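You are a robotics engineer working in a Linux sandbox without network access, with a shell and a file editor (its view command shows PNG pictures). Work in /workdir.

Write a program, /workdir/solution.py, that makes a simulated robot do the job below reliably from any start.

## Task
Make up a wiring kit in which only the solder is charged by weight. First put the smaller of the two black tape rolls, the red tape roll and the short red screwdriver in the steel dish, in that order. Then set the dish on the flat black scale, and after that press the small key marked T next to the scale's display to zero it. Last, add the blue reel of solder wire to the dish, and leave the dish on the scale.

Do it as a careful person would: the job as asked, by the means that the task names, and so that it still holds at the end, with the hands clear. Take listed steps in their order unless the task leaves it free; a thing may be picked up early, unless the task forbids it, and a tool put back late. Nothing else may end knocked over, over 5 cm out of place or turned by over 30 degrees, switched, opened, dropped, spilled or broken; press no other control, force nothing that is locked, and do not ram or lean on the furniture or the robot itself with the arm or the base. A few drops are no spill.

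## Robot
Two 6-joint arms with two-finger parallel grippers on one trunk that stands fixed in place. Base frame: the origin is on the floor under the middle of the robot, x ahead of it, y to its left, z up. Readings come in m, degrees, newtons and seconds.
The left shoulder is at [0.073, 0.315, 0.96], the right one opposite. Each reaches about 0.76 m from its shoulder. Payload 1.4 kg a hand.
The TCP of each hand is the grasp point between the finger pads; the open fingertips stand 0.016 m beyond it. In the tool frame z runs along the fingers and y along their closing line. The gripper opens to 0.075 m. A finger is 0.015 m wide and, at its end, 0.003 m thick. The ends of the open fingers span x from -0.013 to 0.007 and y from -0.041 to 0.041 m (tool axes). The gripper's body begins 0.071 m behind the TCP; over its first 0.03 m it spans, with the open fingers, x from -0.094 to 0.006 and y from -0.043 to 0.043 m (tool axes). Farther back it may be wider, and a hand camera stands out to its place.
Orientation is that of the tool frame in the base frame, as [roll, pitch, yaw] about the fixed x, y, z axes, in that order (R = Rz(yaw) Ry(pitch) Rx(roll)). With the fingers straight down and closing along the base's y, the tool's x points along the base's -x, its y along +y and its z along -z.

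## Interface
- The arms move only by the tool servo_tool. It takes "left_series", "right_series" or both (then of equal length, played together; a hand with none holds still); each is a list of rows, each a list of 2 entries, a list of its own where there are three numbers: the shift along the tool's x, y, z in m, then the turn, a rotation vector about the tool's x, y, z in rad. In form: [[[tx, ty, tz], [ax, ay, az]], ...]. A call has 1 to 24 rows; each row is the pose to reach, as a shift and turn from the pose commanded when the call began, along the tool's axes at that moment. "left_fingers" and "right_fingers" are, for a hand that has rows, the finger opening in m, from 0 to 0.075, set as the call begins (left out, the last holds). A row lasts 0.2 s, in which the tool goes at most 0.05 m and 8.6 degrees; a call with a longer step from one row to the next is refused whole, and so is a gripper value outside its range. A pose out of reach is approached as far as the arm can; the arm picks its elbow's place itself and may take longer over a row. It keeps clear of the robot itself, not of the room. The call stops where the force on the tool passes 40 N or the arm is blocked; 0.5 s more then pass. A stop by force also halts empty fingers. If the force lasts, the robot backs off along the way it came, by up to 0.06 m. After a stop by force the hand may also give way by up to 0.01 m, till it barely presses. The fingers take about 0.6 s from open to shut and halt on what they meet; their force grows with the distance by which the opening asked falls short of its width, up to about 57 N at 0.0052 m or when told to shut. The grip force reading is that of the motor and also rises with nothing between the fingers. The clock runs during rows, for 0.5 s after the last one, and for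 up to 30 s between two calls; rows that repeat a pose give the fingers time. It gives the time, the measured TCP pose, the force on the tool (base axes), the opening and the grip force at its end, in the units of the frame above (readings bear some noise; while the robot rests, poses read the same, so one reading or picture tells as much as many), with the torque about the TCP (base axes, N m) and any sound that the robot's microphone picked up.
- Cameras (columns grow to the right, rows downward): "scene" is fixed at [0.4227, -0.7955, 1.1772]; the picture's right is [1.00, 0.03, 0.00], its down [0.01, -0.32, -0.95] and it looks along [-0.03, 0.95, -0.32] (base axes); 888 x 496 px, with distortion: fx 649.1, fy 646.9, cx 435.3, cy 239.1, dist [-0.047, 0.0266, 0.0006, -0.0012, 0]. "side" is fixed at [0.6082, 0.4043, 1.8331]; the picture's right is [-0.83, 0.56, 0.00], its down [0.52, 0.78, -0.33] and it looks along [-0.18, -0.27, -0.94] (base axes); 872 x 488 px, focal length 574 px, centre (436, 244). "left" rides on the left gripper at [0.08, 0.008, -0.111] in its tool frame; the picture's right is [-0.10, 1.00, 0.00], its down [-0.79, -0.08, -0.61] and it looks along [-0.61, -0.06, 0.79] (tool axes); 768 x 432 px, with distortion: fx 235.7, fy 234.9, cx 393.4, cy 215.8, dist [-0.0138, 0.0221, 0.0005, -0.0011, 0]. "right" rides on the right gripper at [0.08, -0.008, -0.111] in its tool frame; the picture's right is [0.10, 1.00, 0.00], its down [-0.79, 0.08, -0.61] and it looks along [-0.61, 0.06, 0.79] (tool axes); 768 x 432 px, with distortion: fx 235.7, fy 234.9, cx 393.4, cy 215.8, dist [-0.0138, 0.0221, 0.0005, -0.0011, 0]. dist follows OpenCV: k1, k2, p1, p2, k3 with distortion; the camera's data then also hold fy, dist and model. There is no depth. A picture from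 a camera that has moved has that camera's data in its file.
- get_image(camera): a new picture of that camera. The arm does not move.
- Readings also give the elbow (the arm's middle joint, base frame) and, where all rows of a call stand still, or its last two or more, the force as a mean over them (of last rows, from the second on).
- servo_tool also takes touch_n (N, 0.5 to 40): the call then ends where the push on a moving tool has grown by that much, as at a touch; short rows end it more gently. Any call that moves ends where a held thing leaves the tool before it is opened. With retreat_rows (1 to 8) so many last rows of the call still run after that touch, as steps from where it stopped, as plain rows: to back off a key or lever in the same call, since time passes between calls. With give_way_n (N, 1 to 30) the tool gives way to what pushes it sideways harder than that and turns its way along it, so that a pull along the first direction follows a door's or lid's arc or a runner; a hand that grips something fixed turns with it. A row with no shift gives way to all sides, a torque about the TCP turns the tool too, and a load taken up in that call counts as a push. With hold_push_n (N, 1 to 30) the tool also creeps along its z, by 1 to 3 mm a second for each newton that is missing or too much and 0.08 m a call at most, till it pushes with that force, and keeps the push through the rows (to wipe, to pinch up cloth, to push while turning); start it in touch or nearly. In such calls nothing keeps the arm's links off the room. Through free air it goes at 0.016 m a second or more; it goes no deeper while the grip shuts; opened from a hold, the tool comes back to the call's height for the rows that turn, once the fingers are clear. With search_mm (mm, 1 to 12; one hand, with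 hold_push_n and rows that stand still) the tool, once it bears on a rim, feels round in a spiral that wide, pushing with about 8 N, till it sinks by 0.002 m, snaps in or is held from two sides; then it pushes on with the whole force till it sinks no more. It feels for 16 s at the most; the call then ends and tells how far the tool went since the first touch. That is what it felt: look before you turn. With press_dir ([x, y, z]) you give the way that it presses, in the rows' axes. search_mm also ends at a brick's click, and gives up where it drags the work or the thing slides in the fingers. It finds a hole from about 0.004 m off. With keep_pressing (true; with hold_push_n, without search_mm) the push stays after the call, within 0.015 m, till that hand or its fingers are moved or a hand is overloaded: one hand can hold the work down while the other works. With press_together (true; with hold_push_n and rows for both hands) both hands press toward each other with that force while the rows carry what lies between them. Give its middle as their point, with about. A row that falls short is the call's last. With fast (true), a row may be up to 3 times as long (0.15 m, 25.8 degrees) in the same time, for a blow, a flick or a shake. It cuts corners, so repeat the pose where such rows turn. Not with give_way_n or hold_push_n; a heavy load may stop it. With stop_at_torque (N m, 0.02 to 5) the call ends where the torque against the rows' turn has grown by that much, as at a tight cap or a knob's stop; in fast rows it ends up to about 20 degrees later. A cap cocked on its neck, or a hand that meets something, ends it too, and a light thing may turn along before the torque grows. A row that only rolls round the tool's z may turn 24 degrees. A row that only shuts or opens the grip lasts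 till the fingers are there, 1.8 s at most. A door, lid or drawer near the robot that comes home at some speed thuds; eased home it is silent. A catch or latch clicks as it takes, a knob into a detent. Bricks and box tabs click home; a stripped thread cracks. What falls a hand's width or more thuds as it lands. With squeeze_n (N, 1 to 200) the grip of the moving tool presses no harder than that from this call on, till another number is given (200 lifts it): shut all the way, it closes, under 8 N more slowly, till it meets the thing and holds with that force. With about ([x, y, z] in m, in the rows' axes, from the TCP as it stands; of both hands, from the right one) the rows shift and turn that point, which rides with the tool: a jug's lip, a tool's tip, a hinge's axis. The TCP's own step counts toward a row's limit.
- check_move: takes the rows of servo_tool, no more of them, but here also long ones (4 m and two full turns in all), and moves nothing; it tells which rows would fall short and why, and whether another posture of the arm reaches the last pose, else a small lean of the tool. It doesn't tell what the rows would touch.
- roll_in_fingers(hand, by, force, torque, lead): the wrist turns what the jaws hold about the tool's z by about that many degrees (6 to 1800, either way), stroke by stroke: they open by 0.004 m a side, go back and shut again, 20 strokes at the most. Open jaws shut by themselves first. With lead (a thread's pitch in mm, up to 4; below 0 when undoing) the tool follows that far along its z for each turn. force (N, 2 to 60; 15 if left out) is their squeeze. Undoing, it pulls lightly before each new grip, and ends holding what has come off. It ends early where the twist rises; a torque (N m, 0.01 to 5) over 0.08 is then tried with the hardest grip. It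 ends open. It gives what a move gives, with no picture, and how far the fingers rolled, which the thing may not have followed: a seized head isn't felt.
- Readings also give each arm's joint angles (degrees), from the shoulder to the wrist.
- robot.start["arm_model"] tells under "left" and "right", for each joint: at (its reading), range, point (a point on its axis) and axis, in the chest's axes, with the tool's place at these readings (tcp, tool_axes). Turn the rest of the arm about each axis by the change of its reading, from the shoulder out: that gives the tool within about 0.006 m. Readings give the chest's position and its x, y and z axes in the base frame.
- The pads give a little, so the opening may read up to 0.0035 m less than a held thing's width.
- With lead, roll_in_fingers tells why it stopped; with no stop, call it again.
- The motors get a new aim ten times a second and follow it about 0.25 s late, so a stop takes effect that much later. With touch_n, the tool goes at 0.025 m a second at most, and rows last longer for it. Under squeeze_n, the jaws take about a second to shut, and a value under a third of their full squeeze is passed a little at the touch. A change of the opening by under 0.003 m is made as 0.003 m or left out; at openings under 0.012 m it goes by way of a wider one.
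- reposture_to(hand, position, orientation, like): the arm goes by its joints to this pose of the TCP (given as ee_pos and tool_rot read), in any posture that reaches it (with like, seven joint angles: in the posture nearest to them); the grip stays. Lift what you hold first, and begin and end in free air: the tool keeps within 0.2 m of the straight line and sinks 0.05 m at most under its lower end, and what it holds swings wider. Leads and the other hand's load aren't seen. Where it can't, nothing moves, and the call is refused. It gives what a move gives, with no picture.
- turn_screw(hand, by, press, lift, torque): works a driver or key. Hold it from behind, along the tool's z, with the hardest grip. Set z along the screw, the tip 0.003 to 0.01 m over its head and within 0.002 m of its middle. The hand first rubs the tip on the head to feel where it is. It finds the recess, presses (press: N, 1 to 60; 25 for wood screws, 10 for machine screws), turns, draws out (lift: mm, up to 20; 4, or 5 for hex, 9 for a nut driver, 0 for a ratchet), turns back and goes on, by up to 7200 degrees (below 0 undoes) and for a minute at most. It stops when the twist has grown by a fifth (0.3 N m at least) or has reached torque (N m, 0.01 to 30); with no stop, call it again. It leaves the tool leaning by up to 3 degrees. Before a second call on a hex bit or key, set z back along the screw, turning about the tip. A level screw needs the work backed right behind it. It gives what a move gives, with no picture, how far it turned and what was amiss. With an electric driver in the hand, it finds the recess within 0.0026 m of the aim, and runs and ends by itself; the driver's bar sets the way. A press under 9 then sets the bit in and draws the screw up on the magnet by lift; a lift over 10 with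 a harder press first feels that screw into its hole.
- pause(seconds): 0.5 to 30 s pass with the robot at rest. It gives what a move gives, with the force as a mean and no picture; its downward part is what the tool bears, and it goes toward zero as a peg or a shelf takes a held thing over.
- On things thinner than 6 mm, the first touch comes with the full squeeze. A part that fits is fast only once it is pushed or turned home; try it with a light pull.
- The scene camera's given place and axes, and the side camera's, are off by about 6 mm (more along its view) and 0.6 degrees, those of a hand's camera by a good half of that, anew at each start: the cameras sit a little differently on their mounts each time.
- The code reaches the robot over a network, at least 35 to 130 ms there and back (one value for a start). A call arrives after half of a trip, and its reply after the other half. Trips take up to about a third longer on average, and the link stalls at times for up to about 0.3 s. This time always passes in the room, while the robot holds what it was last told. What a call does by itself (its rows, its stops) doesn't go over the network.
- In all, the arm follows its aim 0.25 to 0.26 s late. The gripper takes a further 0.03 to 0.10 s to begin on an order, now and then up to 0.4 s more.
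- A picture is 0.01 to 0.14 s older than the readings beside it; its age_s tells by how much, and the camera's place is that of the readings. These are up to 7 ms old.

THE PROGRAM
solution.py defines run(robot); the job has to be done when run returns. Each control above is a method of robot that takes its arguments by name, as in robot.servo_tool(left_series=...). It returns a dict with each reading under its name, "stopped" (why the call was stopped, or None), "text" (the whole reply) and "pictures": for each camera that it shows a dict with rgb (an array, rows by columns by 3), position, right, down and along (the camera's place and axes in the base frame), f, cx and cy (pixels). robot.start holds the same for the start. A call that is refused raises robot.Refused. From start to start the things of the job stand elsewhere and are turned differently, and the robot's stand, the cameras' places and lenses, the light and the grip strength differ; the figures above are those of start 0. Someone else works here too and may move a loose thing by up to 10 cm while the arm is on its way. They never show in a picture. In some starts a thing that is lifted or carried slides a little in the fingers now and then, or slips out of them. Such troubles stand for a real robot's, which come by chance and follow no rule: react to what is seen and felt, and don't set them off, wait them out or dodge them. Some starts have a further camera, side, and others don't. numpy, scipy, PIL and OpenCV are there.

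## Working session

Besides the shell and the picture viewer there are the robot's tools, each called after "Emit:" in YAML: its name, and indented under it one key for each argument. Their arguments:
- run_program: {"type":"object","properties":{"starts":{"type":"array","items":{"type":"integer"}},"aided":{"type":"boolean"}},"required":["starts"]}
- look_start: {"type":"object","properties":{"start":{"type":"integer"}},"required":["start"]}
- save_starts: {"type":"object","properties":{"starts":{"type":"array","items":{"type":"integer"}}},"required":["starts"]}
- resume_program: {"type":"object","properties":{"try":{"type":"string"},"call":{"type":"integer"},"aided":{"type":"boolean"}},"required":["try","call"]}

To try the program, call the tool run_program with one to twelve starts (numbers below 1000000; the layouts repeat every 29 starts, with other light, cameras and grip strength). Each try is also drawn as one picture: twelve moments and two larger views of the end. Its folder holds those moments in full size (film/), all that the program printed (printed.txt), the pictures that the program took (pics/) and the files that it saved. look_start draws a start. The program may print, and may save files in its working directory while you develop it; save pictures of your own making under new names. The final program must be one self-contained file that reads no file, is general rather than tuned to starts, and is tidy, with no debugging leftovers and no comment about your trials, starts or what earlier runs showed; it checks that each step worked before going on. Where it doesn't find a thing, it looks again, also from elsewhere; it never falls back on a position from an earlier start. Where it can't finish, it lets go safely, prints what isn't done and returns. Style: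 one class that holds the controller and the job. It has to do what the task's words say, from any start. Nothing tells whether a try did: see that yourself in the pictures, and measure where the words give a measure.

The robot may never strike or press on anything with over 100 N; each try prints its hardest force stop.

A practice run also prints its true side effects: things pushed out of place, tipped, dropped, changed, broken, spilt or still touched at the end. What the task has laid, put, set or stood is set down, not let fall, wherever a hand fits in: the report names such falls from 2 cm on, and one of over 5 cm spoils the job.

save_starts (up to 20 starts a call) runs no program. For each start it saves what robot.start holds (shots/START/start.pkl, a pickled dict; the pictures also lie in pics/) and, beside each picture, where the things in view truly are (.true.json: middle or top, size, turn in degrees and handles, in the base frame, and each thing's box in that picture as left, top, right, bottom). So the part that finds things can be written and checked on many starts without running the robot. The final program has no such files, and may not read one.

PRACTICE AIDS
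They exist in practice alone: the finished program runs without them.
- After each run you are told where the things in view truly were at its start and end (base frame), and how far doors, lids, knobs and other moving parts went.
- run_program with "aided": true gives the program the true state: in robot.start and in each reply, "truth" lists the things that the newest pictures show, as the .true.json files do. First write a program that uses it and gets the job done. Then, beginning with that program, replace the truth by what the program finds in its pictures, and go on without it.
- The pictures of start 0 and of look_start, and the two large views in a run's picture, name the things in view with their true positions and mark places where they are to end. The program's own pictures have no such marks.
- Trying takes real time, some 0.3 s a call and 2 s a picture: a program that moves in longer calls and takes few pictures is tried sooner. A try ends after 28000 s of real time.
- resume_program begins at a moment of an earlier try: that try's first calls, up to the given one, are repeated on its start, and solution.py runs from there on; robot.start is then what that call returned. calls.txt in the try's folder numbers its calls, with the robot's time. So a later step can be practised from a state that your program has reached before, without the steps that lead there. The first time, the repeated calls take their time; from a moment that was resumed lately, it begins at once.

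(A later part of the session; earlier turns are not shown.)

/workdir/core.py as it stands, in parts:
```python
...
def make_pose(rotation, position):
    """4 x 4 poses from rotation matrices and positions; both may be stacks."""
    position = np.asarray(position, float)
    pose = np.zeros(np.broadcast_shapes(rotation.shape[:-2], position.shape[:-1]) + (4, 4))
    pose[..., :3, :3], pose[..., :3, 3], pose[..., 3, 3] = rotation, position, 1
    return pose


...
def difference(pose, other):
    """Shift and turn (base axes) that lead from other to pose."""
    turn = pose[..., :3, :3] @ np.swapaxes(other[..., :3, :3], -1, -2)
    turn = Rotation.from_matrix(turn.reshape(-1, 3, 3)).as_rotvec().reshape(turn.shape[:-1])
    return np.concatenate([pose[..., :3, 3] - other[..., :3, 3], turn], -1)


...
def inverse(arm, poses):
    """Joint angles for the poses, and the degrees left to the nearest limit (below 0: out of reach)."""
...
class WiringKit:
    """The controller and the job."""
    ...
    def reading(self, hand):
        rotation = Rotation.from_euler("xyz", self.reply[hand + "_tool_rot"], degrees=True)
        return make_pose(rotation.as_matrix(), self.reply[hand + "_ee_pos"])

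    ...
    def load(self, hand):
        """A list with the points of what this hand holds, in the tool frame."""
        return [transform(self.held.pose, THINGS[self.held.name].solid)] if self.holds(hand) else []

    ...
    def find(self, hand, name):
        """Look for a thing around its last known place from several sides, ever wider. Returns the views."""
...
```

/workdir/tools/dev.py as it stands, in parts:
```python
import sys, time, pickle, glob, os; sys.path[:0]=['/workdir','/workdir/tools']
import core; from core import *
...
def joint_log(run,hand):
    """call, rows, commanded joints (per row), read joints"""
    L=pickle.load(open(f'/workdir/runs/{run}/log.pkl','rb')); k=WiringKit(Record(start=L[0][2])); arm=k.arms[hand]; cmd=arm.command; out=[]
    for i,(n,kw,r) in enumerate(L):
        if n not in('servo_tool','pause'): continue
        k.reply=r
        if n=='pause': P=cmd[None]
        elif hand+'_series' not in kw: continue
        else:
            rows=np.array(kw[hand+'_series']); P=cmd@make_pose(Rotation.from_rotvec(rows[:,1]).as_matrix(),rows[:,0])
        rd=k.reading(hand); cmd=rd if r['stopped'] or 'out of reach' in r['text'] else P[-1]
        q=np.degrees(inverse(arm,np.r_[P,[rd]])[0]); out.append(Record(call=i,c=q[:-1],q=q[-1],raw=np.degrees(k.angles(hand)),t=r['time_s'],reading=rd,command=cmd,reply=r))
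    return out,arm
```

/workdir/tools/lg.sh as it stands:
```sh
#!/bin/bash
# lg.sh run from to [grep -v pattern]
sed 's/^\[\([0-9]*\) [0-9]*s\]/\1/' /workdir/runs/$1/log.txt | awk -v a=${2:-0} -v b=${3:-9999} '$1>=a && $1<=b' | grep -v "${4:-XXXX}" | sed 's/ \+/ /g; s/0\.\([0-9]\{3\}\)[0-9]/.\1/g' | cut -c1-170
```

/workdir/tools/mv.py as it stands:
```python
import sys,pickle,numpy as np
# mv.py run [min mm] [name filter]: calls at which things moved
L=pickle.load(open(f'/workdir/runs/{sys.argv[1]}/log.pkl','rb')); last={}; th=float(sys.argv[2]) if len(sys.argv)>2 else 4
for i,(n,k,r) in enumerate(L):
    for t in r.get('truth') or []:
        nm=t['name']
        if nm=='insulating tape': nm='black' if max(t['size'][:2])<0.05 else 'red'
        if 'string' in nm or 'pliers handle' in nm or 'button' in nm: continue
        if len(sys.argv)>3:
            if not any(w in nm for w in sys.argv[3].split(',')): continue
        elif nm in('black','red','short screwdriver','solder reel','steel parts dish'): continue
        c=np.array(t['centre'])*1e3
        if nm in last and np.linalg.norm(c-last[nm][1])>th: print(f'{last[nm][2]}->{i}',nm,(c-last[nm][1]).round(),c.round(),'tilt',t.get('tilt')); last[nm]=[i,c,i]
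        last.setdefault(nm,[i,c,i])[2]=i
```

Emit:
run_program:
  starts: [71,74,78,79,80,85,86]
  aided: true

```text
start 71: the program ran to its end; ended at 431 s after 239 calls; force stops 0; side effects: none; picture: runs/022_start71/film.png
truly, at the start (base frame, m): insulating tape middle [0.543, 0.258, 0.786], turned -90.0 degrees; steel parts dish middle [0.424, 0.277, 0.783], turned -92.0 degrees; insulating tape middle [0.552, 0.245, 0.768], turned -90.0 degrees; short screwdriver middle [0.732, 0.253, 0.77], turned -99.0 degrees; kitchen scale middle [0.464, -0.227, 0.769], turned 24.0 degrees; kitchen scale tare button middle [0.55, -0.283, 0.779], slid to -0.0 (shut 0.0, open 0.002); solder reel middle [0.433, -0.024, 0.783], turned 7.0 degrees; handle rest middle [0.439, 0.08, 0.808], turned -152.0 degrees; guitar string middle [0.502, 0.527, 0.777]; guitar string middle [0.501, 0.459, 0.767]; guitar string middle [0.488, 0.703, 0.815]; guitar string middle [0.491, 0.707, 0.813]; guitar string middle [0.483, 0.716, 0.814]; soldering iron middle [0.559, 0.145, 0.837], turned 28.0 degrees; guitar string middle [0.543, 0.541, 0.776]; guitar neck middle [0.579, 0.51, 0.781], turned -33.0 degrees
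truly, at the end (base frame, m): insulating tape middle [0.456, -0.246, 0.801], turned -80.0 degrees; steel parts dish middle [0.439, -0.213, 0.799], turned -134.0 degrees; insulating tape middle [0.462, -0.191, 0.8], turned -84.0 degrees; short screwdriver middle [0.458, -0.218, 0.819], turned 175.0 degrees; kitchen scale middle [0.464, -0.227, 0.769], turned 24.0 degrees; kitchen scale tare button middle [0.55, -0.283, 0.779], slid to -0.0 (shut 0.0, open 0.002); solder reel middle [0.41, -0.217, 0.815], turned 23.0 degrees; guitar string middle [0.502, 0.527, 0.777]; guitar string middle [0.501, 0.459, 0.767]; guitar string middle [0.543, 0.541, 0.776]; guitar string middle [0.488, 0.703, 0.815]; guitar string middle [0.491, 0.707, 0.813]; guitar string middle [0.483, 0.716, 0.814]; guitar neck middle [0.579, 0.51, 0.781], turned -33.0 degrees
truly, parts that move: kitchen scale tare button slides from 0 (shut) to 2 (open) mm: -0 at the start, -0 to 2 on the way, -0 at the end; long-nose pliers handle turns from 0 (shut) to 28 (open) degrees: -0 at the start, -0 to -0 on the way, -0 at the end; sixth tuner key turns from 0 (shut) to 360 (open) degrees: -0 at the start, -0 to -0 on the way, -0 at the end; fifth tuner key turns from 0 (shut) to 360 (open) degrees: -0 at the start, -0 to -0 on the way, -0 at the end; slip-joint pliers handle turns from 0 (shut) to 28 (open) degrees: 0 at the start, 0 to 0 on the way, 0 at the end; third tuner key turns from 0 (shut) to 360 (open) degrees: -0 at the start, -0 to -0 on the way, -0 at the end
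The wiring kit is made up.

start 74: the program ran to its end; ended at 476 s after 254 calls; force stops 0; side effects: none; picture: runs/022_start74/film.png
truly, at the start (base frame, m): insulating tape middle [0.543, 0.308, 0.786], turned -90.0 degrees; steel parts dish middle [0.424, 0.327, 0.783], turned -92.0 degrees; insulating tape middle [0.552, 0.295, 0.768], turned -90.0 degrees; short screwdriver middle [0.732, 0.303, 0.77], turned -99.0 degrees; kitchen scale middle [0.496, -0.192, 0.769], turned 109.0 degrees; kitchen scale tare button middle [0.559, -0.112, 0.779], slid to -0.0 (shut 0.0, open 0.002); solder reel middle [0.469, 0.032, 0.783], turned -19.0 degrees; handle rest middle [0.439, 0.13, 0.808], turned -152.0 degrees; string offcut middle [0.464, 0.588, 0.763]; guitar string middle [0.501, 0.509, 0.767]; guitar string middle [0.502, 0.577, 0.777]; soldering iron middle [0.559, 0.195, 0.837], turned 28.0 degrees; guitar string middle [0.543, 0.591, 0.776]; slip-joint pliers handle middle [0.545, 0.146, 0.768], turned to 0.0 degrees (shut 0.0, open 28.0); guitar string middle [0.488, 0.753, 0.815]; guitar string middle [0.491, 0.757, 0.813]
truly, at the end (base frame, m): insulating tape middle [0.462, -0.216, 0.801], turned 111.0 degrees; steel parts dish middle [0.489, -0.195, 0.799], turned 163.0 degrees; insulating tape middle [0.51, -0.2, 0.8], turned 149.0 degrees; short screwdriver middle [0.485, -0.212, 0.819], turned 124.0 degrees; kitchen scale middle [0.496, -0.192, 0.769], turned 109.0 degrees; kitchen scale tare button middle [0.559, -0.112, 0.779], slid to -0.0 (shut 0.0, open 0.002); solder reel middle [0.469, -0.165, 0.824], turned -49.0 degrees; string offcut middle [0.464, 0.588, 0.763]; guitar string middle [0.501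, 0.509, 0.767]; guitar string middle [0.502, 0.577, 0.777]; guitar string middle [0.543, 0.591, 0.776]; guitar neck middle [0.579, 0.56, 0.781], turned -33.0 degrees; soldering iron middle [0.565, 0.197, 0.836], turned 29.0 degrees; handle rest middle [0.439, 0.13, 0.808], turned -152.0 degrees; long-nose pliers middle [0.618, 0.364, 0.766], turned -173.0 degrees; long-nose pliers handle middle [0.599, 0.348, 0.766], turned to -0.0 degrees (shut 0.0, open 28.0)
truly, parts that move: kitchen scale tare button slides from 0 (shut) to 2 (open) mm: -0 at the start, -0 to 2 on the way, -0 at the end; slip-joint pliers handle turns from 0 (shut) to 28 (open) degrees: 0 at the start, 0 to 0 on the way, 0 at the end; long-nose pliers handle turns from 0 (shut) to 28 (open) degrees: -0 at the start, -0 to -0 on the way, -0 at the end; sixth tuner key turns from 0 (shut) to 360 (open) degrees: -0 at the start, -0 to -0 on the way, -0 at the end; fifth tuner key turns from 0 (shut) to 360 (open) degrees: -0 at the start, -0 to -0 on the way, -0 at the end; third tuner key turns from 0 (shut) to 360 (open) degrees: -0 at the start, -0 to -0 on the way, -0 at the end
Mishap: the reel meets something on its way down
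The wiring kit is made up.

start 78: the program ran to its end; ended at 459 s after 245 calls; force stops 0; side effects: none; picture: runs/022_start78/film.png
truly, at the start (base frame, m): insulating tape middle [0.543, 0.258, 0.786], turned -90.0 degrees; steel parts dish middle [0.424, 0.277, 0.783], turned -92.0 degrees; insulating tape middle [0.552, 0.245, 0.768], turned -90.0 degrees; short screwdriver middle [0.732, 0.253, 0.77], turned -99.0 degrees; kitchen scale middle [0.476, -0.197, 0.769], turned -100.0 degrees; kitchen scale tare button middle [0.382, -0.236, 0.779], slid to -0.0 (shut 0.0, open 0.002); solder reel middle [0.457, -0.038, 0.783], turned -179.0 degrees; handle rest middle [0.439, 0.08, 0.808], turned -152.0 degrees; guitar string middle [0.502, 0.527, 0.777]; soldering iron middle [0.559, 0.145, 0.837], turned 28.0 degrees; guitar string middle [0.501, 0.459, 0.767]; guitar string middle [0.488, 0.703, 0.815]; guitar string middle [0.491, 0.707, 0.813]; guitar string middle [0.483, 0.716, 0.814]; guitar string middle [0.543, 0.541, 0.776]; slip-joint pliers handle middle [0.545, 0.096, 0.768], turned to 0.0 degrees (shut 0.0, open 28.0)
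truly, at the end (base frame, m): insulating tape middle [0.52, -0.213, 0.801], turned -36.0 degrees; steel parts dish middle [0.483, -0.203, 0.799], turned -92.0 degrees; insulating tape middle [0.49, -0.171, 0.8], turned 73.0 degrees; short screwdriver middle [0.502, -0.197, 0.819], turned -152.0 degrees; kitchen scale middle [0.476, -0.197, 0.769], turned -100.0 degrees; kitchen scale tare button middle [0.382, -0.236, 0.779], slid to -0.0 (shut 0.0, open 0.002); solder reel middle [0.455, -0.23, 0.815], turned -147.0 degrees; guitar string middle [0.502, 0.527, 0.777]; guitar string middle [0.501, 0.459, 0.767]; guitar string middle [0.543, 0.541, 0.776]; guitar string middle [0.488, 0.703, 0.815]; guitar neck middle [0.579, 0.51, 0.781], turned -33.0 degrees; long-nose pliers middle [0.618, 0.314, 0.766], turned -173.0 degrees
truly, parts that move: kitchen scale tare button slides from 0 (shut) to 2 (open) mm: -0 at the start, -0 to 2 on the way, -0 at the end; slip-joint pliers handle turns from 0 (shut) to 28 (open) degrees: 0 at the start, 0 to 0 on the way, 0 at the end; long-nose pliers handle turns from 0 (shut) to 28 (open) degrees: -0 at the start, -0 to -0 on the way, -0 at the end; sixth tuner key turns from 0 (shut) to 360 (open) degrees: -0 at the start, -0 to -0 on the way, -0 at the end; fifth tuner key turns from 0 (shut) to 360 (open) degrees: -0 at the start, -0 to -0 on the way, -0 at the end; third tuner key turns from 0 (shut) to 360 (open) degrees: -0 at the start, -0 to -0 on the way, -0 at the end
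The wiring kit is made up.

start 79: the program ran to its end; ended at 476 s after 267 calls; force stops 0; side effects: none; picture: runs/022_start79/film.png
truly, at the start (base frame, m): insulating tape middle [0.543, 0.258, 0.786], turned -90.0 degrees; steel parts dish middle [0.424, 0.277, 0.783], turned -92.0 degrees; insulating tape middle [0.552, 0.245, 0.768], turned -90.0 degrees; short screwdriver middle [0.732, 0.253, 0.77], turned -99.0 degrees; kitchen scale middle [0.515, -0.227, 0.769], turned 101.0 degrees; kitchen scale tare button middle [0.589, -0.157, 0.779], slid to -0.0 (shut 0.0, open 0.002); solder reel middle [0.462, -0.059, 0.783], turned -78.0 degrees; handle rest middle [0.439, 0.08, 0.808], turned -152.0 degrees; soldering iron middle [0.559, 0.145, 0.837], turned 28.0 degrees; string offcut middle [0.464, 0.538, 0.763]; guitar string middle [0.502, 0.527, 0.777]; guitar string middle [0.501, 0.459, 0.767]; slip-joint pliers handle middle [0.545, 0.096, 0.768], turned to 0.0 degrees (shut 0.0, open 28.0); guitar string middle [0.488, 0.703, 0.815]; guitar string middle [0.491, 0.707, 0.813]; guitar string middle [0.483, 0.716, 0.814]
truly, at the end (base frame, m): insulating tape middle [0.527, -0.255, 0.801], turned -75.0 degrees; steel parts dish middle [0.497, -0.234, 0.799], turned -101.0 degrees; insulating tape middle [0.507, -0.206, 0.8], turned -174.0 degrees; short screwdriver middle [0.516, -0.232, 0.819], turned -155.0 degrees; kitchen scale middle [0.515, -0.227, 0.769], turned 101.0 degrees; kitchen scale tare button middle [0.589, -0.157, 0.779], slid to -0.0 (shut 0.0, open 0.002); solder reel middle [0.471, -0.264, 0.815], turned -125.0 degrees; guitar string middle [0.502, 0.527, 0.777]; guitar string middle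 [0.501, 0.459, 0.767]; guitar string middle [0.488, 0.703, 0.815]; guitar string middle [0.543, 0.541, 0.776]; guitar string middle [0.491, 0.707, 0.813]; guitar string middle [0.483, 0.716, 0.814]; guitar neck middle [0.579, 0.51, 0.781], turned -33.0 degrees
truly, parts that move: kitchen scale tare button slides from 0 (shut) to 2 (open) mm: -0 at the start, -0 to 2 on the way, -0 at the end; slip-joint pliers handle turns from 0 (shut) to 28 (open) degrees: 0 at the start, 0 to 0 on the way, 0 at the end; sixth tuner key turns from 0 (shut) to 360 (open) degrees: -0 at the start, -0 to -0 on the way, -0 at the end; long-nose pliers handle turns from 0 (shut) to 28 (open) degrees: -0 at the start, -0 to -0 on the way, -0 at the end; fifth tuner key turns from 0 (shut) to 360 (open) degrees: -0 at the start, -0 to -0 on the way, -0 at the end; third tuner key turns from 0 (shut) to 360 (open) degrees: -0 at the start, -0 to -0 on the way, -0 at the end; fourth tuner key turns from 0 (shut) to 360 (open) degrees: -0 at the start, -0 to -0 on the way, -0 at the end; second tuner key turns from 0 (shut) to 360 (open) degrees: -0 at the start, -0 to -0 on the way, -0 at the end
The wiring kit is made up.

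start 80: the program ran to its end; ended at 487 s after 260 calls; force stops 0; side effects: handle rest tipped; soldering iron was pushed out of place; handle rest was pushed out of place; picture: runs/022_start80/film.png
truly, at the start (base frame, m): insulating tape middle [0.543, 0.258, 0.786], turned -90.0 degrees; steel parts dish middle [0.424, 0.277, 0.783], turned -92.0 degrees; insulating tape middle [0.552, 0.245, 0.768], turned -90.0 degrees; short screwdriver middle [0.732, 0.253, 0.77], turned -99.0 degrees; kitchen scale middle [0.476, -0.242, 0.769], turned 87.0 degrees; kitchen scale tare button middle [0.565, -0.192, 0.779], slid to -0.0 (shut 0.0, open 0.002); solder reel middle [0.481, -0.059, 0.783], turned 102.0 degrees; handle rest middle [0.439, 0.08, 0.808], turned -152.0 degrees; guitar string middle [0.502, 0.527, 0.777]; guitar string middle [0.501, 0.459, 0.767]; guitar string middle [0.488, 0.703, 0.815]; guitar string middle [0.491, 0.707, 0.813]; soldering iron middle [0.559, 0.145, 0.837], turned 28.0 degrees; guitar string middle [0.483, 0.716, 0.814]; guitar string middle [0.543, 0.541, 0.776]; guitar neck middle [0.579, 0.51, 0.781], turned -33.0 degrees
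truly, at the end (base frame, m): insulating tape middle [0.493, -0.267, 0.801], turned 136.0 degrees; steel parts dish middle [0.464, -0.243, 0.799], turned -104.0 degrees; insulating tape middle [0.471, -0.221, 0.8], turned -123.0 degrees; short screwdriver middle [0.49, -0.241, 0.82], turned -147.0 degrees; kitchen scale middle [0.476, -0.242, 0.769], turned 87.0 degrees; kitchen scale tare button middle [0.565, -0.192, 0.779], slid to -0.0 (shut 0.0, open 0.002); solder reel middle [0.443, -0.266, 0.815], turned 69.0 degrees; guitar string middle [0.502, 0.527, 0.777]; guitar string middle [0.501, 0.459, 0.767]; guitar string middle [0.543, 0.541, 0.776]; guitar neck middle [0.579, 0.51, 0.781], turned -33.0 degrees; soldering iron middle [0.497, 0.167, 0.787], turned -11.0 degrees; handle rest middle [0.389, 0.141, 0.783], turned -142.0 degrees
truly, parts that move: kitchen scale tare button slides from 0 (shut) to 2 (open) mm: -0 at the start, -0 to 2 on the way, -0 at the end; sixth tuner key turns from 0 (shut) to 360 (open) degrees: -0 at the start, -0 to -0 on the way, -0 at the end; long-nose pliers handle turns from 0 (shut) to 28 (open) degrees: -0 at the start, -0 to -0 on the way, -0 at the end; fifth tuner key turns from 0 (shut) to 360 (open) degrees: -0 at the start, -0 to -0 on the way, -0 at the end; slip-joint pliers handle turns from 0 (shut) to 28 (open) degrees: 0 at the start, 0 to 0 on the way, -0 at the end; third tuner key turns from 0 (shut) to 360 (open) degrees: -0 at the start, -0 to -0 on the way, -0 at the end; second tuner key turns from 0 (shut) to 360 (open) degrees: -0 at the start, -0 to -0 on the way, -0 at the end; fourth tuner key turns from 0 (shut) to 360 (open) degrees: -0 at the start, -0 to -0 on the way, -0 at the end
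Mishap: row 1 steps farther than a row can; nothing moved
The wiring kit is made up.

start 85: the program ran to its end; ended at 432 s after 240 calls; force stops 0; side effects: none; picture: runs/022_start85/film.png
truly, at the start (base frame, m): insulating tape middle [0.493, 0.308, 0.786], turned -90.0 degrees; steel parts dish middle [0.374, 0.327, 0.783], turned -92.0 degrees; insulating tape middle [0.502, 0.295, 0.768], turned -90.0 degrees; short screwdriver middle [0.682, 0.303, 0.77], turned -99.0 degrees; kitchen scale middle [0.423, -0.164, 0.769], turned -65.0 degrees; kitchen scale tare button middle [0.369, -0.25, 0.779], slid to -0.0 (shut 0.0, open 0.002); solder reel middle [0.428, 0.033, 0.783], turned -92.0 degrees; handle rest middle [0.389, 0.13, 0.808], turned -152.0 degrees; soldering iron middle [0.509, 0.195, 0.837], turned 28.0 degrees; slip-joint pliers middle [0.505, 0.172, 0.768], turned -155.0 degrees; slip-joint pliers handle middle [0.495, 0.146, 0.768], turned to 0.0 degrees (shut 0.0, open 28.0); tape scrap middle [0.547, 0.282, 0.766], turned -90.0 degrees; long-nose pliers handle middle [0.549, 0.348, 0.766], turned to -0.0 degrees (shut 0.0, open 28.0); guitar string middle [0.451, 0.509, 0.767]; long-nose pliers middle [0.568, 0.364, 0.766], turned -173.0 degrees; cloth tape middle [0.579, 0.046, 0.784], turned -90.0 degrees
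truly, at the end (base frame, m): insulating tape middle [0.456, -0.193, 0.801], turned 175.0 degrees; steel parts dish middle [0.437, -0.16, 0.799], turned -143.0 degrees; insulating tape middle [0.458, -0.138, 0.8], turned -90.0 degrees; short screwdriver middle [0.462, -0.165, 0.819], turned -171.0 degrees; kitchen scale middle [0.423, -0.164, 0.769], turned -65.0 degrees; kitchen scale tare button middle [0.369, -0.25, 0.779], slid to -0.0 (shut 0.0, open 0.002); solder reel middle [0.402, -0.18, 0.815], turned -138.0 degrees; guitar string middle [0.451, 0.509, 0.767]; guitar string middle [0.452, 0.577, 0.777]; guitar string middle [0.493, 0.591, 0.776]; guitar neck middle [0.529, 0.56, 0.781], turned -33.0 degrees; guitar string middle [0.438, 0.753, 0.815]; long-nose pliers middle [0.568, 0.364, 0.766], turned -173.0 degrees; guitar string middle [0.441, 0.757, 0.813]; long-nose pliers handle middle [0.549, 0.348, 0.766], turned to -0.0 degrees (shut 0.0, open 28.0); guitar string middle [0.433, 0.766, 0.814]
truly, parts that move: kitchen scale tare button slides from 0 (shut) to 2 (open) mm: -0 at the start, -0 to 2 on the way, -0 at the end; slip-joint pliers handle turns from 0 (shut) to 28 (open) degrees: 0 at the start, 0 to 0 on the way, 0 at the end; long-nose pliers handle turns from 0 (shut) to 28 (open) degrees: -0 at the start, -0 to -0 on the way, -0 at the end; sixth tuner key turns from 0 (shut) to 360 (open) degrees: -0 at the start, -0 to -0 on the way, -0 at the end; fifth tuner key turns from 0 (shut) to 360 (open) degrees: -0 at the start, -0 to -0 on the way, -0 at the end; fourth tuner key turns from 0 (shut) to 360 (open) degrees: -0 at the start, -0 to -0 on the way, -0 at the end; third tuner key turns from 0 (shut) to 360 (open) degrees: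 -0 at the start, -0 to -0 on the way, -0 at the end; second tuner key turns from 0 (shut) to 360 (open) degrees: -0 at the start, -0 to -0 on the way, -0 at the end
The wiring kit is made up.

start 86: the program ran to its end; ended at 565 s after 249 calls; force stops 0; side effects: steel parts dish was let fall 3 cm into its place; picture: runs/022_start86/film.png
truly, at the start (base frame, m): insulating tape middle [0.493, 0.308, 0.786], turned -90.0 degrees; steel parts dish middle [0.374, 0.327, 0.783], turned -92.0 degrees; insulating tape middle [0.502, 0.295, 0.768], turned -90.0 degrees; short screwdriver middle [0.682, 0.303, 0.77], turned -99.0 degrees; kitchen scale middle [0.423, -0.198, 0.769], turned 108.0 degrees; kitchen scale tare button middle [0.488, -0.119, 0.779], slid to -0.0 (shut 0.0, open 0.002); solder reel middle [0.364, -0.004, 0.783], turned 152.0 degrees; soldering iron middle [0.509, 0.195, 0.837], turned 28.0 degrees; handle rest middle [0.389, 0.13, 0.808], turned -152.0 degrees; slip-joint pliers middle [0.505, 0.172, 0.768], turned -155.0 degrees; slip-joint pliers handle middle [0.495, 0.146, 0.768], turned to 0.0 degrees (shut 0.0, open 28.0); tape scrap middle [0.547, 0.282, 0.766], turned -90.0 degrees; long-nose pliers handle middle [0.549, 0.348, 0.766], turned to -0.0 degrees (shut 0.0, open 28.0); long-nose pliers middle [0.568, 0.364, 0.766], turned -173.0 degrees; guitar string middle [0.451, 0.509, 0.767]; iron stand middle [0.594, 0.255, 0.807], turned -165.0 degrees
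truly, at the end (base frame, m): insulating tape middle [0.422, 0.29, 0.788], turned -146.0 degrees; steel parts dish middle [0.404, 0.312, 0.784], turned -92.0 degrees; insulating tape middle [0.387, 0.332, 0.783], turned 157.0 degrees; short screwdriver middle [0.41, 0.326, 0.801], turned -108.0 degrees; kitchen scale middle [0.423, -0.198, 0.769], turned 108.0 degrees; kitchen scale tare button middle [0.488, -0.119, 0.779], slid to -0.0 (shut 0.0, open 0.002); solder reel middle [0.364, -0.004, 0.783], turned 152.0 degrees; guitar string middle [0.451, 0.509, 0.767]; guitar string middle [0.452, 0.577, 0.777]; guitar string middle [0.493, 0.591, 0.776]; guitar neck middle [0.529, 0.56, 0.781], turned -33.0 degrees; guitar string middle [0.438, 0.753, 0.815]; guitar string middle [0.441, 0.757, 0.813]; long-nose pliers middle [0.568, 0.364, 0.766], turned -173.0 degrees; guitar string middle [0.433, 0.766, 0.814]; long-nose pliers handle middle [0.549, 0.348, 0.766], turned to -0.0 degrees (shut 0.0, open 28.0)
truly, parts that move: kitchen scale tare button slides from 0 (shut) to 2 (open) mm: -0 at the start, -0 to -0 on the way, -0 at the end; slip-joint pliers handle turns from 0 (shut) to 28 (open) degrees: 0 at the start, 0 to 0 on the way, 0 at the end; long-nose pliers handle turns from 0 (shut) to 28 (open) degrees: -0 at the start, -0 to -0 on the way, -0 at the end; sixth tuner key turns from 0 (shut) to 360 (open) degrees: -0 at the start, -0 to -0 on the way, -0 at the end; fifth tuner key turns from 0 (shut) to 360 (open) degrees: -0 at the start, -0 to -0 on the way, -0 at the end; fourth tuner key turns from 0 (shut) to 360 (open) degrees: -0 at the start, -0 to -0 on the way, -0 at the end; third tuner key turns from 0 (shut) to 360 (open) degrees: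 -0 at the start, -0 to -0 on the way, -0 at the end; second tuner key turns from 0 (shut) to 360 (open) degrees: -0 at the start, -0 to -0 on the way, -0 at the end
Mishap: the left arm was stopped: stopped in row 8 (left hand): the held thing left the tool; the commanded pose is now the measured one
Mishap: row 1 steps farther than a row can; nothing moved
Mishap: the hand is held back on its way to the scale
Mishap: the hand is held back on its way to the scale
Mishap: the hand is held back on its way to the scale
Mishap: the hand is held back on its way to the scale
Mishap: the hand is held back on its way to the scale
Mishap: the hand is held back on its way to the scale
Mishap: the hand is held back on its way to the scale
Mishap: the hand is held back on its way to the scale
Not done: set the dish on the scale; zero the scale; add the solder reel to the dish
```

```bash
cd /workdir && grep -n "PRINT" runs/022_start80/log.txt runs/022_start86/log.txt | head -5; python3 tools/mv.py 022_start80 4 'rest,soldering,stand'; python3 tools/mv.py 022_start86 4 'rest,soldering,stand,dish' | head -20
```

```text
runs/022_start80/log.txt:166:[170 428s] PRINT Mishap: row 1 steps farther than a row can; nothing moved
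runs/022_start80/log.txt:290:[259 604s] PRINT The wiring kit is made up.
runs/022_start86/log.txt:76:[89 255s] PRINT Mishap: the left arm was stopped: stopped in row 8 (left hand): the held thing left the tool; the commanded pose is now the measured one
runs/022_start86/log.txt:192:[176 432s] PRINT Mishap: row 1 steps farther than a row can; nothing moved
runs/022_start86/log.txt:210:[184 484s] PRINT Mishap: the hand is held back on its way to the scale
97->98 soldering iron [ 4.  1. -1.] [563. 146. 836.] tilt 8
156->157 soldering iron [-65.  55. -31.] [498. 201. 805.] tilt 81
156->157 handle rest [-50.  60. -25.] [389. 140. 783.] tilt 91
189->190 soldering iron [ -1. -34. -18.] [497. 167. 787.] tilt 81
105->106 soldering iron [ 4.  1. -1.] [513. 196. 836.] tilt 8
173->174 steel parts dish [-2. -4.  1.] [372. 323. 784.] tilt 5
174->175 steel parts dish [-4.  0. 46.] [368. 323. 830.] tilt 4
175->176 steel parts dish [  8. -75. 103.] [376. 248. 933.] tilt 4
176->177 steel parts dish [  28. -150.   20.] [404.  98. 953.] tilt 9
177->178 steel parts dish [ -10. -198.    0.] [ 394. -100.  953.] tilt 12
178->179 steel parts dish [  -8. -105.    2.] [ 386. -205.  955.] tilt 11
180->181 steel parts dish [ 21. 105. -43.] [ 407. -100.  912.] tilt 16
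182->183 steel parts dish [  5. -27.  -5.] [ 412. -127.  907.] tilt 16
183->184 steel parts dish [ 33. -75. -32.] [ 445. -202.  875.] tilt 12
184->185 steel parts dish [-18.  36.  81.] [ 427. -166.  956.] tilt 17
186->187 steel parts dish [-46. -61. -19.] [ 381. -227.  937.] tilt 20
188->189 steel parts dish [ 45.  17. -67.] [ 426. -210.  870.] tilt 10
189->190 steel parts dish [-20.  64.  41.] [ 406. -146.  911.] tilt 15
190->191 steel parts dish [ 49. -36.  51.] [ 455. -182.  962.] tilt 16
192->193 steel parts dish [-18.  25.  -1.] [ 437. -157.  961.] tilt 20
193->194 steel parts dish [-33.  54. -47.] [ 404. -103.  914.] tilt 17
195->196 steel parts dish [ -3. -23.  -3.] [ 401. -126.  911.] tilt 18
196->197 steel parts dish [ 10. -51. -20.] [ 411. -177.  891.] tilt 14
197->198 steel parts dish [ 18. -33. -24.] [ 429. -210.  867.] tilt 8
```

```bash
cd /workdir && bash tools/lg.sh 022_start80 146 192 'search dish\|>find' | cut -c1-150; echo; bash tools/lg.sh 022_start86 163 186 'search dish\|>find' | cut -c1-150
```

```text
147 fingers left .036 -> gap .036 0.0
149 fingers left .075 -> gap .074 0.0
149 >inspect_dish left
150 travel left (.441,.292,.897 h-34 lean0 tilt0) -> n=1 off=[-1.5 0.2 0.4]
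151 look left -> #10 s18 q3=79 res=[-0. 0.4 0.2 -0.1 -0. 0.1]
152 travel left (.482,.253,.897 h-94 lean0 tilt0) -> n=1 off=[-1.3 -0.1 2.5]
153 look left -> #11 s20 q3=74 res=[ 0.3 -0.7 -0.5 -0.1 0. 0.1]
153 find left dish -> <2> [.422,.272,.801 y-0 t0,-2]
153 refine black tape [.455,.259,.792 y-120 t0,0] 0.79 shift [ 0.2 -0.5 0. ]
153 refine red tape [.425,.299,.790 y-20 t-0,0] 0.45 shift [ 1.8 -1.5 0. ]
153 refine screwdriver [.421,.301,.803 y-46 t-0,-0] 0.72 shift [-1. -1.9 0. ]
153 >move_dish 
153 >pick dish 
153 >approach dish 
153 plan_pinch -> right (.358,.249,.791 h104 lean32 tilt17) .030 
155 travel left (.240,.470,1.0000 h30 lean0 tilt0) -> n=2 off=[ 1.4 0.9 -1.2]
157 travel right (.342,.245,.836 h104 lean32 tilt17) -> n=2 off=[ 1.5 -0.8 4.6]
158 fingers right .030 -> gap .030 0.0
159 settle right (.342,.245,.836 h104 lean32 tilt17) .003 -> [-1. -1.2 -1.8] n=1 lag=[-1.6 -0.5 -5.5] F=[-3.3, -8.0, -0.2]
160 look right -> #12 s0 q3=56 res=[ 0. 0. 0. 0. -0. -0.]
160 refine dish [.423,.278,.801 y-0 t0,-2] 0.53 shift [0.9 6.1 0. ]
160 confirm dish -> False 
161 travel right (.402,.212,.897 h118 lean30 tilt21) -> n=1 off=[ -3.3 -0.1 -12.7]
162 look right -> #13 s1 q3=48 res=[-0.1 -0.7 -1.2 -0.1 0. 0. ]
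163 travel right (.322,.212,.897 h88 lean30 tilt21) -> n=1 off=[ 0.6 -1.8 -7.5]
164 look right -> #14 s0 q3=65 res=[0. 0. 0. 0. 0. 0.]
166 travel right (.322,.212,.937 h-32 lean15 tilt-24) -> n=2 off=[-2.3 0.9 2.9]
167 look right -> #15 s3 q3=45 res=[-0.1 1.5 -1.4 0.2 0.1 0.1]
168 travel right (.402,.212,.937 h-32 lean0 tilt-25) -> n=1 off=[-64.1 -9.9 -0.9]
169 look right -> #16 s16 q3=23 res=[-3.4 1.8 -1.7 -0. 0.4 0.1]
170 PRINT Mishap: row 1 steps farther than a row can; nothing moved
170 >recover 
171 fingers right .040 -> gap .040 0.0
172 fingers right .075 -> gap 0.075 0.1
172 >inspect_dish right
173 travel right (.362,.172,.897 h-32 lean0 tilt-25) -> n=1 off=[ 2.8 1.4 10.9]
174 look right -> #17 s17 q3=64 res=[-0.3 0.8 -0.4 0.1 0. -0.1]
176 travel right (.364,.178,.937 h148 lean0 tilt25) -> n=2 off=[ 2.8 1. 10.5]
177 look right -> #18 s0 q3=53 res=[ 0. -0. -0. -0. -0. -0.]
177 find right dish -> <2> [.423,.277,.801 y-0 t0,-2]
177 refine black tape [.455,.258,.792 y-120 t0,0] 0.61 shift [-1.1 -5.5 0. ]
177 refine red tape [.427,.305,.790 y-20 t-0,0] 0.30 shift [1.5 1.1 0. ]
177 search red tape [.423,.297,.790 y0 t0,0] 0.36 views 2
177 refine screwdriver [.419,.297,.803 y-42 t-0,-0] 0.65 shift [-2.3 -8.5 0. ]
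177 >move_dish 
177 >pick dish 
177 >approach dish 
177 plan_pinch -> right (.359,.254,.791 h104 lean32 tilt17) .030 
178 travel right (.343,.249,.836 h104 lean32 tilt17) -> n=1 off=[ 4. 2.4 14.5]
179 fingers right .030 -> gap .029 0.1
180 settle right (.343,.249,.836 h104 lean32 tilt17) .003 -> [-2.4 -2.8 -5.7] n=1 lag=[ -6.6 -5.2 -20.5] F=[0.3, 0.1, 1.7]
181 look right -> #19 s1 q3=53 res=[ 1. 0.4 2. 0.1 -0.1 -0. ]
181 refine dish [.420,.276,.801 y-0 t0,-2] 0.46 shift [-2.1 -0.5 0. ]
181 confirm dish -> True 
181 settle right (.348,.251,.819 h104 lean32 tilt17) .002 .020 -> [ 1.2 -2. -24.8] n=0 lag=[ -6.6 -5.2 -20.5] F=[0.3, 0.1, 1.7]
184 settle right (.353,.252,.803 h104 lean32 tilt17) .002 .020 -> [-1.2 -0.9 1. ] n=3 lag=[ -0.5 -8.3 -14.1] F=[-3.0, -6.3, 1.6]
186 settle right (.358,.253,.791 h104 lean32 tilt17) -> [-0.2 1.1 1.2] n=2 lag=[ 0.4 -4.7 -14. ] F=[-4.9, -6.8, 0.5]
186 lower right (.358,.253,.791 h104 lean32 tilt17) .020 -> -.001 
187 fingers right .012 -> gap .011 0.0
188 fingers right .008 -> gap .007 0.1
189 fingers right 0 -> gap .004 49.5
190 >approach scale 
190 plan_release <(6, 36, 4, 4)> scale -> right (.391,-.258,.809 h94 lean33 tilt17) .016 

165 travel left (.280,.316,.838 h89 lean32 tilt17) -> n=3 off=[ 1.3 -1.8 3.4]
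166 fingers left .030 -> gap .030 0.0
166 settle left (.280,.316,.838 h89 lean32 tilt17) .003 -> [-0.3 0.9 -1.6] n=0 lag=[-0.4 0.9 -1.7] F=[1.0, -1.2, 0.0]
167 look left -> #15 s0 q3=155 res=[0. 0. 0. 0. 0. 0.]
167 refine dish [.362,.319,.804 y-0 t-1,-2] 0.46 shift [-2.6 -3. 0. ]
167 confirm dish -> True 
168 settle left (.285,.314,.821 h89 lean32 tilt17) .002 .020 -> [-1.3 0.5 -1.3] n=1 lag=[-1.6 1.6 -2.6] F=[0.5, 0.2, 1.9]
169 settle left (.291,.314,.805 h89 lean32 tilt17) .002 .020 -> [-0.7 -1.4 -0.4] n=1 lag=[-2. 0. -2.7] F=[-0.5, -1.2, 2.5]
171 settle left (.296,.314,.793 h89 lean32 tilt17) -> [ 0.1 -0.5 1.3] n=2 lag=[ 2. -0.9 0.5] F=[-2.4, 0.3, 1.8]
171 lower left (.296,.314,.793 h89 lean32 tilt17) .020 -> -.001 
172 fingers left .012 -> gap .012 0.0
173 fingers left .008 -> gap 0.008 0.0
174 fingers left 0 -> gap .004 50.8
175 >approach scale 
175 plan_release <(6, 36, 4, 4)> scale -> left (.353,-.153,.810 h39 lean32 tilt17) .016 
176 PRINT Mishap: row 1 steps farther than a row can; nothing moved
176 >recover 
179 travel left (.389,-.154,.943 h-48 lean32 tilt16) -> n=3 off=[23.5 1. 29.9]
180 look left -> #16 s12 q3=40 res=[-0.8 1.6 -1.5 0.2 0.1 0.1]
180 search scale [.489,-.174,.780 y107 t0,0] 0.82 views 1
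181 travel left (.429,-.074,.903 h-78 lean36 tilt12) -> n=1 off=[24.1 1.7 32.5]
182 look left -> #17 s21 q3=43 res=[-2. 1.7 -0.9 0.1 0. -0.2]
182 search scale [.489,-.174,.780 y107 t0,0] 0.86 views 2
182 find left scale -> <2> [.489,-.174,.780 y107 t0,0]
182 >move_dish 
182 >pick dish 
182 >approach scale 
182 plan_release <(6, 36, 4, 4)> scale -> left (.432,-.147,.810 h-41 lean32 tilt17) .014 
184 travel left (.432,-.147,.855 h-41 lean32 tilt17) -> n=2 off=[31.4 1.5 37.1]
184 settle left (.432,-.147,.855 h-41 lean32 tilt17) .003 -> [-31.4 -1.5 -37.1] n=0 lag=[-26.1 -17.1 -8.7] F=[-10.5, 10.7, -5.4]
184 approach RAISED the hand is held back on its way to the scale
184 move_dish RAISED the hand is held back on its way to the scale
184 PRINT Mishap: the hand is held back on its way to the scale
184 >recover 
185 travel left (.429,-.114,.943 h-48 lean37 tilt13) -> n=1 off=[20.3 3.3 33.1]
186 look left -> #18 s18 q3=55 res=[-0.6 1.6 -1.4 0.2 0. 0. ]
186 search scale [.491,-.174,.780 y79 t0,0] 0.57 views 1
```

```bash
cd /workdir && cat > tools/raw.py <<'EOF'
import pickle,sys,numpy as np
# raw.py run from to
L=pickle.load(open(f'/workdir/runs/{sys.argv[1]}/log.pkl','rb'))
for i in range(int(sys.argv[2]),int(sys.argv[3])+1):
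    n,k,r=L[i]
    if n!='servo_tool': print(i,n); continue
    h='left' if 'left_series' in k else 'right'
    print(i,h[0],len(k[h+'_series']),r[h+'_ee_pos'],np.round(r[h+'_joint angles']).astype(int)[[0,1,3,4,5,6]].tolist(),r[h+'_finger_gap'],r[h+'_contact_force'],r['stopped'] or '',' | '.join(l[:230] for l in r['text'].split('\n') if 'reach' in l or 'sound' in l or 'limit' in l or 'short' in l))
EOF
python3 tools/raw.py 022_start80 154 171; echo; python3 tools/raw.py 022_start86 173 184
```

```text
154 l 16 [0.3753, 0.4173, 0.9593] [-14, 21, 85, 74, 92, -44] 0.0745 [0.3, -0.2, 0.2]  
155 l 16 [0.2379, 0.4738, 1.001] [-41, 4, 95, 80, 92, -9] 0.0745 [2.8, 2.1, 2.4]  
156 r 23 [0.4399, -0.2018, 0.9228] [16, 17, 99, 44, 86, -28] 0.075 [-4.0, -1.6, 0.1]  
157 r 22 [0.338, 0.2554, 0.8473] [64, 58, 57, 26, 83, -42] 0.075 [-5.3, -11.6, 0.1]  
158 r 1 [0.3371, 0.2556, 0.8463] [64, 58, 57, 26, 83, -42] 0.0302 [-3.0, -7.5, -0.2]  
159 r 1 [0.3375, 0.2574, 0.8445] [64, 58, 56, 26, 83, -43] 0.0302 [-3.3, -8.0, -0.2]  
160 get_image
161 r 6 [0.3942, 0.2233, 0.8913] [57, 56, 48, 39, 75, -61] 0.0302 [-5.6, -7.4, -3.3]  
162 get_image
163 r 9 [0.3169, 0.2221, 0.8968] [69, 47, 65, 29, 100, -29] 0.0302 [4.3, 10.1, 0.2]  
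164 get_image
165 r 17 [0.2975, 0.2169, 0.9147] [67, 48, 56, 43, 103, 36] 0.0302 [-2.1, -3.3, -0.5]  
166 r 16 [0.3161, 0.2251, 0.947] [65, 50, 45, 59, 107, 97] 0.0302 [-3.8, -6.4, -3.2]  
167 get_image
168 r 9 [0.3352, 0.2131, 0.9441] [61, 61, 23, 74, 101, 94] 0.0302 [-5.4, -8.5, -2.4]  right hand out of reach, approached as far as the arm can: row 3 (row 3: the arm can't take that pose from this posture; short by 0.007 m and 2.0 degrees)
169 get_image
170 r 24 [0.3112, 0.1688, 0.8955] [61, 70, 14, 83, 98, 48] 0.0302 [-0.1, 0.7, -0.5]  right hand out of reach, approached as far as the arm can: row 15 (row 15: the arm can't take that pose from this posture; short by 0.001 m and 3.0 degrees)
171 r 1 [0.3124, 0.1704, 0.8942] [61, 69, 15, 82, 98, 48] 0.0403 [0.7, 1.1, -0.9]  

173 l 1 [0.3099, 0.3193, 0.7974] [12, 1, 158, 6, 128, 106] 0.008 [-1.1, 1.8, 1.1]  
174 l 1 [0.3069, 0.3184, 0.7959] [12, 1, 158, 7, 128, 106] 0.0042 [-0.7, 1.7, -0.7]  
175 l 13 [0.3049, 0.3187, 0.8432] [12, -11, 152, 25, 128, 106] 0.0042 [1.0, 1.2, -6.8]  
176 l 18 [0.3141, 0.2498, 0.946] [28, -15, 129, 59, 129, 116] 0.0042 [-1.7, 2.9, -5.4]  left hand out of reach, approached as far as the arm can: row 17 (row 17: joint 6 at its end (1 is at the shoulder); short by 0.015 m and 1.0 degrees)
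177 l 22 [0.353, 0.1348, 0.9638] [41, -9, 124, 38, 127, 88] 0.0042 [-2.5, 3.0, -5.9]  
178 l 22 [0.3936, -0.0398, 0.9699] [46, 15, 98, 24, 101, 42] 0.0028 [-4.9, 6.2, -5.5]  
179 l 21 [0.4224, -0.1603, 0.9761] [48, 50, 40, 50, 81, 13] 0.0028 [-9.2, 8.6, -8.5]  
180 get_image
181 l 22 [0.4636, -0.0783, 0.9372] [37, 52, 43, 57, 64, -26] 0.0024 [-14.8, 9.7, -8.0]  
182 get_image
183 l 13 [0.4585, -0.0908, 0.9331] [40, 43, 63, 38, 72, -8] 0.0024 [2.5, -1.3, -2.0]  
184 l 12 [0.4756, -0.1536, 0.8968] [44, 56, 49, 34, 80, 15] 0.0024 [-10.5, 10.7, -5.4]  
```

```bash
cd /workdir && python3 - <<'EOF'
import sys; sys.path[:0]=['/workdir/tools']
from dev import *
for run,hand,lo,hi in (('022_start80','right',160,190),('022_start86','left',170,190)):
    L=pickle.load(open(f'/workdir/runs/{run}/log.pkl','rb')); k=WiringKit(Record(start=L[0][2])); arm=k.arms[hand]; cmd=arm.command
    print(np.degrees(arm.limits).round().tolist())
    for i,(n,kw,r) in enumerate(L[:hi]):
        if n!='servo_tool' or hand+'_series' not in kw: continue
        k.reply=r; rows=np.array(kw[hand+'_series']); P=cmd@make_pose(Rotation.from_rotvec(rows[:,1]).as_matrix(),rows[:,0]); rd=k.reading(hand)
        cmd=rd if r['stopped'] else P[-1]
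        if i>=lo:
            q,m=inverse(arm,P)
            print(i,'H1 cmd-read',(difference(cmd,rd)*[1e3,1e3,1e3,57,57,57]).round(),'q',np.degrees(q[-1]).round(),'margin',m.min().round(), r['text'][r['text'].find('out of reach'):][:300].split('\n')[0] if 'out of reach' in r['text'] else '')
EOF
```

```text
[[-148.0, 173.0], [-88.0, 118.0], [14.0, 175.0], [-88.0, 88.0], [2.0, 178.0], [-118.0, 118.0]]
161 H1 cmd-read [ 3. -0. 13.  1. -1.  0.] q [ 56.  55.  48.  39.  74. -62.] margin 34.0 
163 H1 cmd-read [-1.  2.  7.  1. -0. -0.] q [ 69.  47.  64.  30. 100. -28.] margin 34.0 
165 H1 cmd-read [ 2. -1. -4. -1.  0. -1.] q [ 67.  49.  55.  45. 104.  36.] margin 41.0 
166 H1 cmd-read [ 2. -1. -3. -0.  0. -1.] q [ 65.  50.  45.  59. 107.  98.] margin 20.0 
168 H1 cmd-read [65.  7.  1.  9.  5.  4.] q [52. 74. 14. 78. 88. 86.] margin -116.0 out of reach, approached as far as the arm can: row 3 (row 3: the arm can't take that pose from this posture; short by 0.007 m and 2.0 degrees)
170 H1 cmd-read [ 68. -17.  -2.  -2.   1.  47.] q [54. 82. 14. 88. 85. -5.] margin -151.0 out of reach, approached as far as the arm can: row 15 (row 15: the arm can't take that pose from this posture; short by 0.001 m and 3.0 degrees)
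171 H1 cmd-read [ 67. -18.  -0.  -2.   1.  47.] q [54. 82. 14. 88. 85. -5.] margin -146.0 
172 H1 cmd-read [ 67. -19.  -1.  -2.   1.  47.] q [54. 82. 14. 88. 85. -5.] margin -146.0 
173 H1 cmd-read [ 39.  16. -14.  -4.   1.  46.] q [47. 91. 14. 88. 69. 40.] margin -237.0 
175 H1 cmd-read [ 65.  11. -11.  -4.   0.  47.] q [ 50.  82.  14.  88.  69. -51.] margin -241.0 
176 H1 cmd-read [ 36.  13. -14.  -4.   0.  47.] q [  54.   71.   14.   87.   72. -118.] margin -168.0 
178 H1 cmd-read [-11. -31. -19.  -3.   1.  46.] q [ 58.  70.  31.  61.  56. -93.] margin -116.0 
179 H1 cmd-read [-11. -31. -19.  -3.   1.  47.] q [ 58.  70.  31.  61.  56. -93.] margin 17.0 
180 H1 cmd-read [-11. -37. -25.  -4.   1.  47.] q [ 58.  69.  35.  59.  57. -93.] margin 19.0 
182 H1 cmd-read [ -6. -33. -20.  -4.   1.  46.] q [ 58.  76.  31.  57.  57. -94.] margin 17.0 
183 H1 cmd-read [ -7. -30. -20.  -4.   1.  46.] q [ 57.  79.  24.  61.  57. -93.] margin 10.0 
184 H1 cmd-read [ -7. -30. -19.  -4.   1.  46.] q [ 57.  81.  20.  63.  57. -94.] margin 6.0 
185 H1 cmd-read [ -7. -25. -20.  -3.   1.  46.] q [ 57.  86.  14.  65.  57. -94.] margin -10.0 
186 H1 cmd-read [-10. -24. -19.  -3.   1.  47.] q [ 57.  86.  14.  65.  57. -93.] margin -15.0 
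187 H1 cmd-read [-13. -27. -21.  -4.   1.  47.] q [ 57.  86.  14.  65.  57. -93.] margin -15.0 
188 H1 cmd-read [-13. -27. -23.  -4.   1.  46.] q [ 57.  86.  14.  65.  57. -93.] margin -15.0 
189 H1 cmd-read [-12. -27. -22.  -4.   1.  47.] q [ 57.  86.  14.  65.  57. -93.] margin -15.0 
[[-148.0, 173.0], [-88.0, 118.0], [14.0, 175.0], [-88.0, 88.0], [2.0, 178.0], [-118.0, 118.0]]
170 H1 cmd-read [ 2. -0. -1. -0. -0.  0.] q [ 12.   1. 158.   6. 129. 106.] margin 12.0 
171 H1 cmd-read [ 2. -1.  0. -0. -0. -0.] q [ 12.   1. 158.   6. 128. 106.] margin 12.0 
172 H1 cmd-read [ 1.  0.  0. -0. -0. -0.] q [ 12.   1. 158.   6. 128. 106.] margin 12.0 
173 H1 cmd-read [ 1. -0.  0. -0. -0. -0.] q [ 12.   1. 158.   6. 128. 106.] margin 12.0 
174 H1 cmd-read [ 4.  1.  2.  0. -1.  0.] q [ 12.   1. 158.   6. 128. 106.] margin 12.0 
175 H1 cmd-read [21.  1. 18.  0. -6.  1.] q [ 12. -12. 151.  22. 130. 107.] margin 11.0 
176 H1 cmd-read [ 19. -30.  16.  -0.  -6.  -1.] q [ 33. -12. 125.  58. 132. 118.] margin -12.0 out of reach, approached as far as the arm can: row 17 (row 17: joint 6 at its end (1 is at the shoulder); short by 0.015 m and 1.0 degrees)
177 H1 cmd-read [ 16. -45.  23.  -5.  -6.  -2.] q [ 45.  -6. 119.  34. 129.  90.] margin -16.0 
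178 H1 cmd-read [  0. -50.  29.  -6.  -4.  -3.] q [ 50.  18.  92.  21. 101.  43.] margin 30.0 
179 H1 cmd-read [-16. -45.  24.  -5.  -1.  -4.] q [52. 63. 14. 60. 79. 14.] margin -11.0 
181 H1 cmd-read [-14. -43.  16.  -4.   0.  -3.] q [ 41.  59.  27.  63.  61. -25.] margin -24.0 
183 H1 cmd-read [-10. -46.  21.  -4.  -1.  -3.] q [43. 46. 54. 38. 70. -5.] margin -7.0 
184 H1 cmd-read [-12. -51.  24.  -5.  -1.  -3.] q [47. 63. 33. 38. 79. 17.] margin 19.0 
185 H1 cmd-read [-10. -49.  26.  -5.  -2.  -3.] q [46. 48. 43. 41. 78. 10.] margin 21.0 
187 H1 cmd-read [ -8. -45.  39.  -7.  -3.  -2.] q [ 62.  37.  65.  25. 115.  42.] margin 21.0 
189 H1 cmd-read [ -1. -50.  30.  -6.  -3.  -1.] q [ 60.  43.  71.  21. 119.  68.] margin 50.0 
```

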